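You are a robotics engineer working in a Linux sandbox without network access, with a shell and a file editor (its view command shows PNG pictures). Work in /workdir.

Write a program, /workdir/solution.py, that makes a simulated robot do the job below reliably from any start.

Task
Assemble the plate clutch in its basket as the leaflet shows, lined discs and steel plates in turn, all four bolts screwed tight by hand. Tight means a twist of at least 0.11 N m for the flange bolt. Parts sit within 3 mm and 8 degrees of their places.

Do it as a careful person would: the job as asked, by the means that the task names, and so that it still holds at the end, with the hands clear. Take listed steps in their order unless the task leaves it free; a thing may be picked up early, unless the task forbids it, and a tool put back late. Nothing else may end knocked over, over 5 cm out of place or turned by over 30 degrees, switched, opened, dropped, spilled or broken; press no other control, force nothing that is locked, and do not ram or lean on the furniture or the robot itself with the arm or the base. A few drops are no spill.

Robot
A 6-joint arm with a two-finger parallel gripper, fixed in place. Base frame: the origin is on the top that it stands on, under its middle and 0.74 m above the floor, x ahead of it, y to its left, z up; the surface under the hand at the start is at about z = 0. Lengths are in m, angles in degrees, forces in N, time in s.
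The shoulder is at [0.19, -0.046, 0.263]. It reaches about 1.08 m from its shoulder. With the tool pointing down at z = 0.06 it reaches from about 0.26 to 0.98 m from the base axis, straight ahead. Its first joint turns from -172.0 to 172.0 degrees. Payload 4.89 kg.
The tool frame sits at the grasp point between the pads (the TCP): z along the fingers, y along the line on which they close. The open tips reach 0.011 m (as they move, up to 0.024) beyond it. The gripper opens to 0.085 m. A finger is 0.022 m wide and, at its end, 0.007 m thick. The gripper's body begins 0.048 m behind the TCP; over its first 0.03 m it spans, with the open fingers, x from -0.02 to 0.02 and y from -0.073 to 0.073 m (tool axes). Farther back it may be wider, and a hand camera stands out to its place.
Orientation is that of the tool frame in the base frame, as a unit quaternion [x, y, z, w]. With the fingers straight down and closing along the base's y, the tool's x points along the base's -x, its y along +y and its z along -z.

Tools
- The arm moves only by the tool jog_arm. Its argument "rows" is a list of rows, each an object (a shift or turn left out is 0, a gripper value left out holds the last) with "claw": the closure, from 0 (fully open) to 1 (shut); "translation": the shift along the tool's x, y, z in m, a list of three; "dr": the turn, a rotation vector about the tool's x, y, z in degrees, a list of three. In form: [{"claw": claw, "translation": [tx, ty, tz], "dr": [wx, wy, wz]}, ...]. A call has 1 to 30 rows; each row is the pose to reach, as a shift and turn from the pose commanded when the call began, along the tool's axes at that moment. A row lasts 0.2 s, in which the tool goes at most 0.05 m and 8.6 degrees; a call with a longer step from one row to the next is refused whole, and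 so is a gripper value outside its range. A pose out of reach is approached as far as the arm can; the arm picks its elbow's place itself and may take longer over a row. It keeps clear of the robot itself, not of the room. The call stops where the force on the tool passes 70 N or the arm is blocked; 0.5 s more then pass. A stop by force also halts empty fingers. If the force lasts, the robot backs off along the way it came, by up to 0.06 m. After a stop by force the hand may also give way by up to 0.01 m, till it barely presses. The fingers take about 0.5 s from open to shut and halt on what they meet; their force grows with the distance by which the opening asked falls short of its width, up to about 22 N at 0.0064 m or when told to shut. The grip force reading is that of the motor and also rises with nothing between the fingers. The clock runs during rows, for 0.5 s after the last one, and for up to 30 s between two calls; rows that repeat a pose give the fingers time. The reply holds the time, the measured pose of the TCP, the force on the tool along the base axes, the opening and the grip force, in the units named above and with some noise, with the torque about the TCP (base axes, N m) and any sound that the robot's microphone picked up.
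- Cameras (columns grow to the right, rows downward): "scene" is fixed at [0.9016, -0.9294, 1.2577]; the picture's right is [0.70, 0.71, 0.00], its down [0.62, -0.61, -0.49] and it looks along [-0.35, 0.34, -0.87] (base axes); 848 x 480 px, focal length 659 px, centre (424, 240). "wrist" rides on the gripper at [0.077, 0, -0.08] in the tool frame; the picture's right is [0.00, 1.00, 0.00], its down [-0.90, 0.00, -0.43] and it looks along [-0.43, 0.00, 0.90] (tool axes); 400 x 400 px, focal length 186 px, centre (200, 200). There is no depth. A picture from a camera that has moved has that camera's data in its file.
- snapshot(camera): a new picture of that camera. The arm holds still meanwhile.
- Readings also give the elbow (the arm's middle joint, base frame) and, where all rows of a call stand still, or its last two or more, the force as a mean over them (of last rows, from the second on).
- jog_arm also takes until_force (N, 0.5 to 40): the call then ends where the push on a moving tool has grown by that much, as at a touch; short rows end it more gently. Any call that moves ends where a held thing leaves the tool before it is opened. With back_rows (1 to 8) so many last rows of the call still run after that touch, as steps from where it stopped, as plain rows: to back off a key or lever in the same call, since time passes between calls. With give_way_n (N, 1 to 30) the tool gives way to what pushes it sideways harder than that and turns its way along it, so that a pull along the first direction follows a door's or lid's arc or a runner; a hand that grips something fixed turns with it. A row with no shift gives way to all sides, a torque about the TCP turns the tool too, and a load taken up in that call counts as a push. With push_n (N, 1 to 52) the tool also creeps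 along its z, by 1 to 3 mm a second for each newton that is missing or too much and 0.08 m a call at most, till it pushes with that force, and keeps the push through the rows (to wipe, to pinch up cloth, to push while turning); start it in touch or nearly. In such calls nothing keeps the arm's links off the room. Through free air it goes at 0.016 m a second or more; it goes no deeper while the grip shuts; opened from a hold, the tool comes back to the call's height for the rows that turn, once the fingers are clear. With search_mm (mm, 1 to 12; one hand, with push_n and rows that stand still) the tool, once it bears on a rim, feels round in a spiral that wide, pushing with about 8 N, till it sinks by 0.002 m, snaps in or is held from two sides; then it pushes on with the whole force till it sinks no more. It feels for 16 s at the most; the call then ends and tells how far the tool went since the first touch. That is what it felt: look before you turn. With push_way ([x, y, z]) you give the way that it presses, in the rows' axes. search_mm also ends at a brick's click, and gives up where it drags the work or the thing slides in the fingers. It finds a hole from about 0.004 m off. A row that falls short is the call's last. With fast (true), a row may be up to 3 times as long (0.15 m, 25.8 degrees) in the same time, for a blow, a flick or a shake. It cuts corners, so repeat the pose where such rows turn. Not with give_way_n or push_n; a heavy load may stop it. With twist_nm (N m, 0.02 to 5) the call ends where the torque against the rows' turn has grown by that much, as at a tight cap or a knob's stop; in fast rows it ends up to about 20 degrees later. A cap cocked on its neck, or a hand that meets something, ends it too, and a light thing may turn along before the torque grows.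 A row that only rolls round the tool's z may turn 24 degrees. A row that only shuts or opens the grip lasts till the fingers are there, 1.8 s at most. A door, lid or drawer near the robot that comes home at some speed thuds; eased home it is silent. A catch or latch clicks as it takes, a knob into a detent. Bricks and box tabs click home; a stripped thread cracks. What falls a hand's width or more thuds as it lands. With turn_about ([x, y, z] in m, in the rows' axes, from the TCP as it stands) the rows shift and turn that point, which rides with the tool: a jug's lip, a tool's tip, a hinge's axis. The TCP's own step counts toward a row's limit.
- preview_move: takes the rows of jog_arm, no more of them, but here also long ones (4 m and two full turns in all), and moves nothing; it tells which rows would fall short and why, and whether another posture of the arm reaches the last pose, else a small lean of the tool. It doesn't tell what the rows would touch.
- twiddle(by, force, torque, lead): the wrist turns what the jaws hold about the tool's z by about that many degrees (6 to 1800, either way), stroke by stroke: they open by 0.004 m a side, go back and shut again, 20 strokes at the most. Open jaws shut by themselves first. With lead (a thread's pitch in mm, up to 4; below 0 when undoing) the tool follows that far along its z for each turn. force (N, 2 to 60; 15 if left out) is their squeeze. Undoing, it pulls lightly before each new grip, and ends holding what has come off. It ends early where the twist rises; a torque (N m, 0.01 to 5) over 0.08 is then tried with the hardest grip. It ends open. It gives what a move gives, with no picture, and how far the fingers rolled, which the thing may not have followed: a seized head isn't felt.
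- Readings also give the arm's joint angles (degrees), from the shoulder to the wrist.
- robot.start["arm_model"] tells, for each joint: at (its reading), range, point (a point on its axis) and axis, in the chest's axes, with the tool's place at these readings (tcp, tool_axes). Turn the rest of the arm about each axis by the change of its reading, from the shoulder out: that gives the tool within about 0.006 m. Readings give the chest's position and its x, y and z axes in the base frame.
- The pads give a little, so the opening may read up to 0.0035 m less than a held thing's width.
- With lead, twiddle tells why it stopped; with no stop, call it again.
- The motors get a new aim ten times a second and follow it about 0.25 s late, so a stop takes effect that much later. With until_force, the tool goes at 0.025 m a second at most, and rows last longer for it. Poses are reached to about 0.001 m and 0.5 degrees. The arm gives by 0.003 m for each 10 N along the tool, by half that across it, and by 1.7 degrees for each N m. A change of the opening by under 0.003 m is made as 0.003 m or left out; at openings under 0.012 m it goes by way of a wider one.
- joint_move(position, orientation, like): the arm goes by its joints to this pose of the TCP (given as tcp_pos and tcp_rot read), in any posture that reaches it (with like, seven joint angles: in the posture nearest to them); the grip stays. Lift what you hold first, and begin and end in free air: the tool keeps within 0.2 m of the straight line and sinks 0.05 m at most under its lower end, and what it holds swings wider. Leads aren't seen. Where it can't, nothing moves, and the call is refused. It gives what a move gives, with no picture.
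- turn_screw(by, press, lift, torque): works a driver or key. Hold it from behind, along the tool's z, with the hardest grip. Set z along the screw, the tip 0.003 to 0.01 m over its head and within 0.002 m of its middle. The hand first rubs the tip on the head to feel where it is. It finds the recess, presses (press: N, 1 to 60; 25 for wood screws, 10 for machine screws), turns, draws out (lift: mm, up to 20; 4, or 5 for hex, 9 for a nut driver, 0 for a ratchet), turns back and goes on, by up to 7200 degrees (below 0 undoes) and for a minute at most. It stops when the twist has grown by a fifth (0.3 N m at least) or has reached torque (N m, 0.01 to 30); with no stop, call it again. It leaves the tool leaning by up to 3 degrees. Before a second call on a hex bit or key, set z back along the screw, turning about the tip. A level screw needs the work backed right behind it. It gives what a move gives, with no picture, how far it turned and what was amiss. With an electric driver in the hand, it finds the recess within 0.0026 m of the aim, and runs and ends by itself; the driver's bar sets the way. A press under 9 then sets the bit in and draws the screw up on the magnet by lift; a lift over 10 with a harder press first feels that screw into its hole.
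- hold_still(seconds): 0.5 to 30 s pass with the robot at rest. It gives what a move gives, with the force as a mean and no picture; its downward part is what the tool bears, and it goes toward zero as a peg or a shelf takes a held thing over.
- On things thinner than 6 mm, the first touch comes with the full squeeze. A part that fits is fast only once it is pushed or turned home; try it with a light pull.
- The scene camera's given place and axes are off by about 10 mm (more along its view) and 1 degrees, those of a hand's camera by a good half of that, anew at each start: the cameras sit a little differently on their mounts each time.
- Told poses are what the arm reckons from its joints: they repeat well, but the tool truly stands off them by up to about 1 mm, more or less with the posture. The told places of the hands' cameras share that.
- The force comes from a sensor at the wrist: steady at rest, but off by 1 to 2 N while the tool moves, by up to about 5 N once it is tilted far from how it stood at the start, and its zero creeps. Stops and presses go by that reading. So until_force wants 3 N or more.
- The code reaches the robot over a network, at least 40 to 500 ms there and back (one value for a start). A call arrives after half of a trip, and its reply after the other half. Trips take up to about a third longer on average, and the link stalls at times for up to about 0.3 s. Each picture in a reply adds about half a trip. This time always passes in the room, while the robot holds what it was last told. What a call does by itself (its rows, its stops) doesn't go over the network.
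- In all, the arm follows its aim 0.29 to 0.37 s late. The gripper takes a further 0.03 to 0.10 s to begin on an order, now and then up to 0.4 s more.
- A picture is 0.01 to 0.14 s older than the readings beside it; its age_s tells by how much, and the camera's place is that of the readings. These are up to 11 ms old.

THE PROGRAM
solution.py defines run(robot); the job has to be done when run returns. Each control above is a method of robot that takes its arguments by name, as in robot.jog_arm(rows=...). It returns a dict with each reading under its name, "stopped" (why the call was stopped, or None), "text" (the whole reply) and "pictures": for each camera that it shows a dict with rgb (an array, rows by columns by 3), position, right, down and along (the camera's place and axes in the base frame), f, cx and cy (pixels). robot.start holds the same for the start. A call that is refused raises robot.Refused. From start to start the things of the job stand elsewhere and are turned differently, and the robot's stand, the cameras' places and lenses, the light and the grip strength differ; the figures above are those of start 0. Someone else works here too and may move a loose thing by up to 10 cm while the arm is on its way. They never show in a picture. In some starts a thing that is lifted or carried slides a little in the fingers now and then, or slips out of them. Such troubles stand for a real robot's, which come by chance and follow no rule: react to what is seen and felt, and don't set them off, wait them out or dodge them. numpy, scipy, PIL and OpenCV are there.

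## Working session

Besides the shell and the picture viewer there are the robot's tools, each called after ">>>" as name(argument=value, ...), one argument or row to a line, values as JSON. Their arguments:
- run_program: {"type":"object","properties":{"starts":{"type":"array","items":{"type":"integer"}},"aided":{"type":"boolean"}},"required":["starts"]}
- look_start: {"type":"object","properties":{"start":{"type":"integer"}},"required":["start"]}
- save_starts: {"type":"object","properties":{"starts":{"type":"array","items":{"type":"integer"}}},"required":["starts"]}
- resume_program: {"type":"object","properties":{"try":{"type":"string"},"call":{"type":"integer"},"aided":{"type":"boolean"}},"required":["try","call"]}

Start 0 reads:
time: 0.0
tcp_pos: [0.0011, -0.5689, 0.3584]
tcp_rot: [0.0, 1.0, 0.0, 0.0]
ft_force: [0.0, 0.0, 0.0]
wrist_torque: [0.0, 0.0, 0.0]
width: 0.0851
grasp_force: 0.0
joint angles: [-109.4, 9.8, 0.0, 92.2, 102.0, 90.0, -109.4]
elbow: [0.0421, -0.071, 0.6819]
chest position: [0.0, 0.0001, 0.263]
chest axes: [[1.0, 0.0, 0.0], [0.0, 1.0, 0.0], [0.0, 0.0, 1.0]]
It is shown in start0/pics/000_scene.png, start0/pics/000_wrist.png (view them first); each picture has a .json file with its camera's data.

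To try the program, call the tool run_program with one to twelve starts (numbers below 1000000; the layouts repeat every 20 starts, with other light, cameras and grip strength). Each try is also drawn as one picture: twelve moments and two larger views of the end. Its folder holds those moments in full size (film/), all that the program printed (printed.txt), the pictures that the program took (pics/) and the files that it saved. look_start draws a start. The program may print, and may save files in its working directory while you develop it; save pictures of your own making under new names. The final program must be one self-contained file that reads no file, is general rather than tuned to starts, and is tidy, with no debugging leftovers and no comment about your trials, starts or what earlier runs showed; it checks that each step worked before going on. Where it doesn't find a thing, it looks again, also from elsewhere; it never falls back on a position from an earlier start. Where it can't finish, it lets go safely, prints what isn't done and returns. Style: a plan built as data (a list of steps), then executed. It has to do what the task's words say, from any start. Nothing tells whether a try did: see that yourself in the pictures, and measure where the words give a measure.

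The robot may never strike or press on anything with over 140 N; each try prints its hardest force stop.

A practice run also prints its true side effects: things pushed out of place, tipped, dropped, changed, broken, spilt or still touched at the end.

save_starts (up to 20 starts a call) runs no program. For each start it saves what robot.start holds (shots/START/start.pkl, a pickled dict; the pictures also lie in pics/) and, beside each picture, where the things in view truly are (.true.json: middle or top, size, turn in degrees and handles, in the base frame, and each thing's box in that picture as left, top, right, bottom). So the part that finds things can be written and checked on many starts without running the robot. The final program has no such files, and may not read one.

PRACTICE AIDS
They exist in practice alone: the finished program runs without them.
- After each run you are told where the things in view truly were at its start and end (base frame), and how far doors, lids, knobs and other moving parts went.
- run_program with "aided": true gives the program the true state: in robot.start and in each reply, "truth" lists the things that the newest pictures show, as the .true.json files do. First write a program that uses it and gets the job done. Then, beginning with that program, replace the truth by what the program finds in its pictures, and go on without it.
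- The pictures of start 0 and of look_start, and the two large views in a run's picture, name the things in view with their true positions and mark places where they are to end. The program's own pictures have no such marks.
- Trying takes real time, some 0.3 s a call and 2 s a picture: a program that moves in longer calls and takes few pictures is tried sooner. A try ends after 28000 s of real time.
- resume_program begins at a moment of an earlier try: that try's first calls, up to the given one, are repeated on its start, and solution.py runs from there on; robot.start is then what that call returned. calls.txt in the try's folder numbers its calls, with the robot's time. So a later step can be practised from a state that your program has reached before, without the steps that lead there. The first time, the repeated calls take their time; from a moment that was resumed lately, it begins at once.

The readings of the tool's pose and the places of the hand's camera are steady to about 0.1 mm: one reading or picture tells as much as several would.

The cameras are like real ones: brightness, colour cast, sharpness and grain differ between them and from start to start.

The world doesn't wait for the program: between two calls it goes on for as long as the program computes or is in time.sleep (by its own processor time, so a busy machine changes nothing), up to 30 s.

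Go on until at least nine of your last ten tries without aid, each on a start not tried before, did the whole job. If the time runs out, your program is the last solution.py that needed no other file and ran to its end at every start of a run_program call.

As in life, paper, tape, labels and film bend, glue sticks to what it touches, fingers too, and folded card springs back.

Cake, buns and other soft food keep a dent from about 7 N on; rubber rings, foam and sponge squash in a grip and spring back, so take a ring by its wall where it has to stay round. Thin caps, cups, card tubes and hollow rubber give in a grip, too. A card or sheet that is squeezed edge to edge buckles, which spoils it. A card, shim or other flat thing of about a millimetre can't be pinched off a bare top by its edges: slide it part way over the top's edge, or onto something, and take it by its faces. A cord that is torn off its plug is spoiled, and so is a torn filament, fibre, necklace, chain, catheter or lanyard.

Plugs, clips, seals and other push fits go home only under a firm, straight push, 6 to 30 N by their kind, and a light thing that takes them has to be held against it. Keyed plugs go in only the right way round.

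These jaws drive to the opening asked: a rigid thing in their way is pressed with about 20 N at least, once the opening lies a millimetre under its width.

```bash
cd /workdir; ls -laR . | head -50; cat start0/pics/*.json; nproc; free -g; python3 -c "import cv2, scipy, numpy; print(cv2.__version__, scipy.__version__, numpy.__version__)"
```

```text
.:
total 16
drwxr-xr-x  4 agent agent 4096 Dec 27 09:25 .
drwxr-xr-x 22 root  root  4096 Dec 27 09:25 ..
drwxr-xr-x  2 agent agent 4096 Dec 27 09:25 pics
drwxr-xr-x  3 agent agent 4096 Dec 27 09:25 start0

./pics:
total 8
drwxr-xr-x 2 agent agent 4096 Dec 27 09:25 .
drwxr-xr-x 4 agent agent 4096 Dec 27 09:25 ..

./start0:
total 12
drwxr-xr-x 3 agent agent 4096 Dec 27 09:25 .
drwxr-xr-x 4 agent agent 4096 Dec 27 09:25 ..
drwxr-xr-x 2 agent agent 4096 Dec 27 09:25 pics

./start0/pics:
total 1004
drwxr-xr-x 2 agent agent   4096 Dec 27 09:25 .
drwxr-xr-x 3 agent agent   4096 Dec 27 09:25 ..
-rw-r--r-- 1 agent agent    198 Jan  1  1970 000_scene.json
-rw-r--r-- 1 agent agent 773476 Jan  1  1970 000_scene.png
-rw-r--r-- 1 agent agent    196 Jan  1  1970 000_wrist.json
-rw-r--r-- 1 agent agent 235518 Jan  1  1970 000_wrist.png
{"position": [0.9016, -0.9294, 1.2577], "right": [0.7034, 0.7108, 0.0], "down": [0.6203, -0.6138, -0.4883], "along": [-0.3471, 0.3434, -0.8727], "f": 659.4, "cx": 424.0, "cy": 240.0, "age_s": 0.112}{"position": [-0.0752, -0.569, 0.4374], "right": [0.0005, 1.0, 0.0007], "down": [0.9026, -0.0007, 0.4305], "along": [0.4305, 0.0004, -0.9026], "f": 186.5, "cx": 200.0, "cy": 200.0, "age_s": 0.095}2
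               total        used        free      shared  buff/cache   available
Mem:               3           0           3           0           0           3
Swap:              0           0           0
4.12.0 1.16.1 2.3.5
```

View /workdir/start0/pics/000_scene.png

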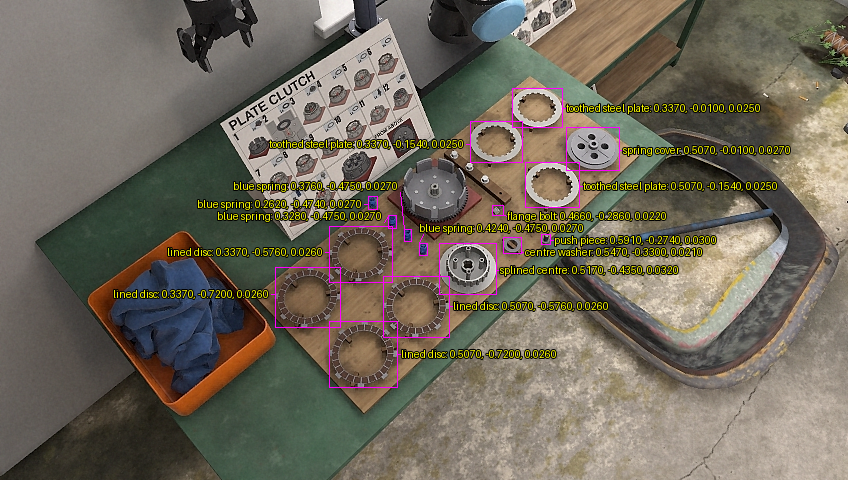

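View /workdir/start0/pics/000_wrist.png

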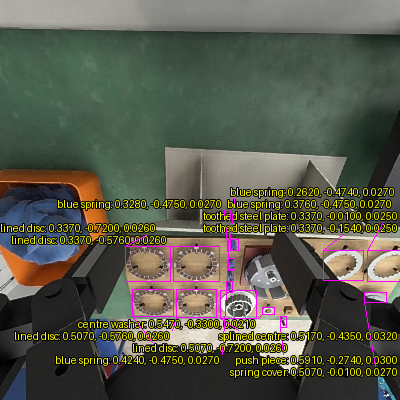

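>>> save_starts(
  starts=[0,1,2,3,4,5,6,7,8,9,10,11,12,13,14,15,16,17,18,19],
)

```text
shots/0: start.pkl, pics/000_scene.true.json, pics/000_wrist.true.json
shots/1: start.pkl, pics/000_scene.true.json, pics/000_wrist.true.json
shots/2: start.pkl, pics/000_scene.true.json, pics/000_wrist.true.json
shots/3: start.pkl, pics/000_scene.true.json, pics/000_wrist.true.json
shots/4: start.pkl, pics/000_scene.true.json, pics/000_wrist.true.json
shots/5: start.pkl, pics/000_scene.true.json, pics/000_wrist.true.json
shots/6: start.pkl, pics/000_scene.true.json, pics/000_wrist.true.json
shots/7: start.pkl, pics/000_scene.true.json, pics/000_wrist.true.json
shots/8: start.pkl, pics/000_scene.true.json, pics/000_wrist.true.json
shots/9: start.pkl, pics/000_scene.true.json, pics/000_wrist.true.json
shots/10: start.pkl, pics/000_scene.true.json, pics/000_wrist.true.json
shots/11: start.pkl, pics/000_scene.true.json, pics/000_wrist.true.json
shots/12: start.pkl, pics/000_scene.true.json, pics/000_wrist.true.json
shots/13: start.pkl, pics/000_scene.true.json, pics/000_wrist.true.json
shots/14: start.pkl, pics/000_scene.true.json, pics/000_wrist.true.json
shots/15: start.pkl, pics/000_scene.true.json, pics/000_wrist.true.json
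shots/16: start.pkl, pics/000_scene.true.json, pics/000_wrist.true.json
shots/17: start.pkl, pics/000_scene.true.json, pics/000_wrist.true.json
shots/18: start.pkl, pics/000_scene.true.json, pics/000_wrist.true.json
shots/19: start.pkl, pics/000_scene.true.json, pics/000_wrist.true.json
```

```bash
cd /workdir; ls -R shots/0; cat shots/0/pics/000_scene.true.json; python3 -c "
import pickle
s=pickle.load(open('shots/0/start.pkl','rb'))
for k,v in s.items():
    if k!='pictures': print(k,':',v)
for k,v in s['pictures'].items(): print(k,{a:(b if a!='rgb' else b.shape) for a,b in v.items()})
"
```

```text
shots/0:
pics
start.pkl

shots/0/pics:
000_scene.json
000_scene.png
000_scene.true.json
000_wrist.json
000_wrist.png
000_wrist.true.json
{"time_s": 0.0, "things": [{"name": "centre washer", "centre": [0.547, -0.33, 0.021], "size": [0.038, 0.038, 0.002], "yaw": 90.0, "tilt": 0, "foot_top_z": [0.02, 0.022], "box": [503, 237, 521, 253]}, {"name": "splined centre", "centre": [0.517, -0.435, 0.032], "size": [0.12, 0.12, 0.04], "yaw": 90.0, "tilt": 0, "foot_top_z": [0.012, 0.052], "box": [439, 243, 496, 294]}, {"name": "lined disc", "centre": [0.337, -0.576, 0.026], "size": [0.133, 0.133, 0.003], "yaw": 90.0, "tilt": 0, "foot_top_z": [0.024, 0.027], "box": [329, 226, 392, 282]}, {"name": "toothed steel plate", "centre": [0.337, -0.154, 0.025], "size": [0.12, 0.12, 0.002], "yaw": 90.0, "tilt": 0, "foot_top_z": [0.024, 0.026], "box": [470, 121, 522, 162]}, {"name": "lined disc", "centre": [0.337, -0.72, 0.026], "size": [0.133, 0.133, 0.003], "yaw": 90.0, "tilt": 0, "foot_top_z": [0.024, 0.027], "box": [275, 267, 340, 327]}, {"name": "toothed steel plate", "centre": [0.337, -0.01, 0.025], "size": [0.12, 0.12, 0.002], "yaw": 90.0, "tilt": 0, "foot_top_z": [0.024, 0.026], "box": [512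, 88, 562, 127]}, {"name": "lined disc", "centre": [0.507, -0.576, 0.026], "size": [0.133, 0.133, 0.003], "yaw": 90.0, "tilt": 0, "foot_top_z": [0.024, 0.027], "box": [383, 276, 449, 337]}, {"name": "toothed steel plate", "centre": [0.507, -0.154, 0.025], "size": [0.12, 0.12, 0.002], "yaw": 90.0, "tilt": 0, "foot_top_z": [0.024, 0.026], "box": [525, 162, 579, 207]}, {"name": "lined disc", "centre": [0.507, -0.72, 0.026], "size": [0.133, 0.133, 0.003], "yaw": 90.0, "tilt": 0, "foot_top_z": [0.024, 0.027], "box": [329, 321, 397, 387]}, {"name": "push piece", "centre": [0.591, -0.274, 0.03], "size": [0.018, 0.018, 0.035], "yaw": -41.0, "tilt": 0, "foot_top_z": [0.012, 0.047], "box": [541, 234, 550, 244]}, {"name": "spring cover", "centre": [0.507, -0.01, 0.027], "size": [0.12, 0.12, 0.029], "yaw": 90.0, "tilt": 0, "foot_top_z": [0.012, 0.041], "box": [566, 127, 619, 170]}, {"name": "blue spring", "centre": [0.424, -0.475, 0.027], "size": [0.016, 0.016, 0.03], "yaw": 90.0, "tilt": 0, "foot_top_z": [0.012, 0.042], "box": [419, 243, 427, 255]}, {"name": "blue spring", "centre": [0.376, -0.475, 0.027], "size": [0.016, 0.016, 0.03], "yaw": 90.0, "tilt": 0, "foot_top_z": [0.012, 0.042], "box": [404, 229, 411, 241]}, {"name": "blue spring", "centre": [0.328, -0.475, 0.027], "size": [0.016, 0.016, 0.03], "yaw": 90.0, "tilt": 0, "foot_top_z": [0.012, 0.042], "box": [388, 215, 396, 228]}, {"name": "blue spring", "centre": [0.262, -0.474, 0.027], "size": [0.016, 0.016, 0.03], "yaw": -6.0, "tilt": 0, "foot_top_z": [0.012, 0.042], "box": [368, 196, 377, 209]}, {"name": "flange bolt", "centre": [0.466, -0.286, 0.022], "size": [0.018, 0.018, 0.026], "yaw": -96.0, "tilt": 100, "foot_top_z": [0.01, 0.033], "box": [492, 205, 503, 215]}]}stopped : None
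text : time: 0.0
tcp_pos: [0.0011, -0.5689, 0.3584]
tcp_rot: [0.0, 1.0, 0.0, 0.0]
ft_force: [0.0, 0.0, 0.0]
wrist_torque: [0.0, 0.0, 0.0]
width: 0.0851
grasp_force: 0.0
joint angles: [-109.4, 9.8, 0.0, 92.2, 102.0, 90.0, -109.4]
elbow: [0.0421, -0.071, 0.6819]
chest position: [0.0, 0.0001, 0.263]
chest axes: [[1.0, 0.0, 0.0], [0.0, 1.0, 0.0], [0.0, 0.0, 1.0]]
time : 0.0
tcp_pos : [0.0011, -0.5689, 0.3584]
tcp_rot : [0.0, 1.0, 0.0, 0.0]
ft_force : [0.0, 0.0, 0.0]
wrist_torque : [0.0, 0.0, 0.0]
width : 0.0851
grasp_force : 0.0
joint angles : [-109.4, 9.8, 0.0, 92.2, 102.0, 90.0, -109.4]
elbow : [0.0421, -0.071, 0.6819]
chest position : [0.0, 0.0001, 0.263]
chest axes : [[1.0, 0.0, 0.0], [0.0, 1.0, 0.0], [0.0, 0.0, 1.0]]
arm_model : {'at': [-109.44, 9.82, 0.0, 92.17, 102.02, 89.99, -109.4], 'range': [[-170.0, 170.0], [-95.0, 112.0], [0.0, 0.0], [2.0, 164.0], [-66.0, 273.0], [-170.0, 170.0], [-175.0, 175.0]], 'point': [[0.06, 0.0, 0.0], [0.1901, -0.0459, 0.0], [0.1901, -0.0459, 0.0], [0.0425, -0.0707, 0.4188], [-0.0851, -0.4323, 0.3373], [0.0346, -0.4746, 0.3373], [0.0013, -0.5689, 0.2374]], 'axis': [[0.0, 0.0, 1.0], [0.943, -0.3328, 0.0], [0.0, 0.0, 0.0], [0.943, -0.3328, 0.0], [-0.943, 0.3328, 0.0], [0.3328, 0.943, -0.0005], [-0.0001, -0.0005, -1.0]], 'slides': [False, False, False, False, False, False, False], 'tcp': [0.0013, -0.569, 0.0953], 'tool_axes': [[-1.0, 0.0006, 0.0001], [0.0006, 1.0, -0.0005], [-0.0001, -0.0005, -1.0]]}
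scene {'position': array([ 0.9016, -0.9294,  1.2577]), 'right': array([0.7034, 0.7108, 0.    ]), 'down': array([ 0.6203, -0.6138, -0.4883]), 'along': array([-0.3471,  0.3434, -0.8727]), 'f': 659.4, 'cx': 424.0, 'cy': 240.0, 'age_s': 0.112, 'rgb': (480, 848, 3)}
wrist {'position': array([-0.0752, -0.569 ,  0.4374]), 'right': array([5.e-04, 1.e+00, 7.e-04]), 'down': array([ 9.026e-01, -7.000e-04,  4.305e-01]), 'along': array([ 4.305e-01,  4.000e-04, -9.026e-01]), 'f': 186.5, 'cx': 200.0, 'cy': 200.0, 'age_s': 0.095, 'rgb': (400, 400, 3)}
```

```bash
cd /workdir; mkdir -p v; python3 -c "
import pickle,cv2,numpy as np
ims=[]
for i in range(20):
    s=pickle.load(open(f'shots/{i}/start.pkl','rb'))
    im=s['pictures']['scene']['rgb'][:,:,::-1].copy()
    cv2.putText(im,str(i),(10,40),0,1.3,(0,255,255),3)
    ims.append(im)
    print(i,s['tcp_pos'],s['tcp_rot'],s['pictures']['scene']['position'],s['pictures']['scene']['f'],s['pictures']['wrist']['f'],s['chest position'], s['joint angles'])
for k in range(0,20,6):
    a=ims[k:k+6]
    while len(a)<6: a.append(a[0]*0)
    cv2.imwrite(f'v/all{k}.png',np.vstack([np.hstack(a[j:j+2]) for j in (0,2,4)]))
s=pickle.load(open(f'shots/0/start.pkl','rb'))
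im=s['pictures']['scene']['rgb'][:,:,::-1]
cv2.imwrite('v/s0a.png',cv2.resize(im[10:250,210:450],None,fx=5,fy=5,interpolation=cv2.INTER_CUBIC))
cv2.imwrite('v/s0b.png',cv2.resize(im[70:400,260:660],None,fx=4,fy=4,interpolation=cv2.INTER_CUBIC))
"
```

```text
0 [0.0011, -0.5689, 0.3584] [0.0, 1.0, 0.0, 0.0] [ 0.9016 -0.9294  1.2577] 659.4 186.5 [0.0, 0.0001, 0.263] [-109.4, 9.8, 0.0, 92.2, 102.0, 90.0, -109.4]
1 [0.262, -0.5358, 0.2696] [0.0, 1.0, 0.0, 0.0] [ 0.7955 -0.1539  1.4152] 659.4 186.5 [0.0001, -0.0, 0.263] [-82.9, 13.7, 0.0, 101.1, 114.7, 90.0, -82.9]
2 [0.0508, -0.6446, 0.3351] [0.0, 1.0, 0.0, 0.0] [ 0.706  -0.288   1.0617] 444.4 186.5 [0.0, -0.0001, 0.2631] [-102.8, 20.4, 0.0, 82.1, 102.4, 90.0, -102.8]
3 [0.133, -0.4648, 0.3075] [0.001, 1.0, 0.0, 0.0] [ 0.7995 -0.5186  1.0495] 556.5 186.5 [0.0, -0.0, 0.2628] [-97.6, -2.1, 0.0, 112.7, 110.6, 90.0, -97.5]
4 [0.2778, -0.4789, 0.2897] [0.0, 1.0, -0.001, 0.0] [ 0.8049 -0.2138  1.4428] 659.4 186.5 [0.0001, 0.0001, 0.263] [-80.3, 6.5, 0.0, 106.6, 113.2, 90.0, -80.3]
5 [0.1076, -0.5168, 0.2838] [0.0, 1.0, 0.0, 0.0] [ 0.7618 -0.4654  1.0701] 519.5 186.5 [0.0001, -0.0, 0.2631] [-99.7, 5.8, 0.0, 108.3, 114.1, 90.0, -99.7]
6 [0.455, -0.0827, 0.3179] [-0.002, 1.0, -0.001, 0.0] [ 0.756  -0.5132  1.1084] 555.0 186.5 [-0.0, -0.0, 0.263] [-31.2, -12.7, 0.0, 120.2, 107.6, 90.1, -31.3]
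7 [0.311, -0.4794, 0.315] [0.0, 1.0, 0.0, 0.0] [ 0.7294 -0.6487  1.0789] 507.2 186.5 [-0.0001, 0.0001, 0.2629] [-76.7, 7.3, 0.0, 101.7, 109.0, 90.0, -76.7]
8 [0.4546, -0.0282, 0.3046] [0.0, 1.0, -0.001, 0.001] [ 0.675  -0.3268  1.1257] 504.9 186.5 [0.0001, -0.0, 0.2628] [-23.9, -13.3, 0.0, 122.7, 109.5, 90.0, -23.9]
9 [0.3466, -0.4687, 0.3396] [0.001, 1.0, 0.001, 0.001] [0.7153 0.1284 0.9201] 463.2 186.5 [0.0001, -0.0001, 0.2633] [-72.7, 7.4, 0.0, 97.8, 105.2, 89.9, -72.7]
10 [0.1294, -0.5661, 0.3429] [0.001, 1.0, 0.0, 0.0] [ 0.5899 -0.3902  1.1319] 480.5 186.5 [0.0, -0.0001, 0.263] [-96.6, 10.1, 0.0, 94.2, 104.3, 90.0, -96.5]
11 [0.4131, -0.4406, 0.2805] [0.0, 1.0, 0.0, 0.0] [ 0.7062 -0.4381  1.1318] 607.8 186.5 [-0.0, 0.0, 0.2629] [-65.0, 12.1, 0.0, 101.4, 113.5, 90.0, -65.0]
12 [0.1861, -0.4491, 0.3174] [0.0, 1.0, 0.0, 0.0] [ 0.6845 -0.3226  1.1042] 567.9 186.5 [-0.0, 0.0, 0.2631] [-91.0, -3.2, 0.0, 112.3, 109.1, 90.0, -91.0]
13 [0.5759, -0.0881, 0.3502] [0.0, 1.0, 0.0, 0.0] [ 0.8504 -0.4879  1.0636] 595.1 186.5 [0.0, 0.0, 0.263] [-24.5, 3.4, 0.0, 100.6, 104.0, 90.0, -24.5]
14 [0.4546, -0.1746, 0.314] [0.0, 1.0, -0.001, 0.0] [ 0.5759 -0.5405  1.1254] 556.4 186.5 [0.0001, 0.0, 0.263] [-41.9, -8.2, 0.0, 117.2, 109.0, 90.1, -41.9]
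15 [0.1228, -0.5578, 0.3378] [0.0, 1.0, 0.0, 0.0] [ 0.6494 -0.3606  1.1081] 468.6 186.5 [0.0002, -0.0001, 0.2628] [-97.4, 9.1, 0.0, 96.1, 105.2, 90.0, -97.4]
16 [0.3722, -0.4393, 0.356] [-0.001, 1.0, 0.0, 0.0] [ 1.1487 -1.1307  1.0145] 659.4 186.5 [-0.0001, 0.0001, 0.263] [-69.0, 5.4, 0.0, 97.6, 103.0, 90.0, -69.0]
17 [0.2286, -0.4004, 0.3449] [0.0, 1.0, -0.001, 0.0] [ 0.6593 -0.5856  1.0886] 555.4 186.5 [-0.0001, -0.0001, 0.263] [-85.1, -9.1, 0.0, 113.2, 104.2, 90.0, -85.1]
18 [0.2568, -0.5191, 0.3099] [0.0, 1.0, 0.0, 0.0] [ 0.6945 -0.461   1.1281] 554.9 186.5 [-0.0002, 0.0001, 0.2629] [-83.2, 9.4, 0.0, 100.1, 109.4, 90.0, -83.2]
19 [-0.1319, -0.7647, 0.2775] [0.0, 1.0, 0.0, 0.0] [ 0.524  -0.7277  1.1024] 441.5 186.5 [-0.0001, -0.0, 0.2629] [-113.9, 42.8, 0.0, 55.3, 98.1, 90.0, -113.8]
```

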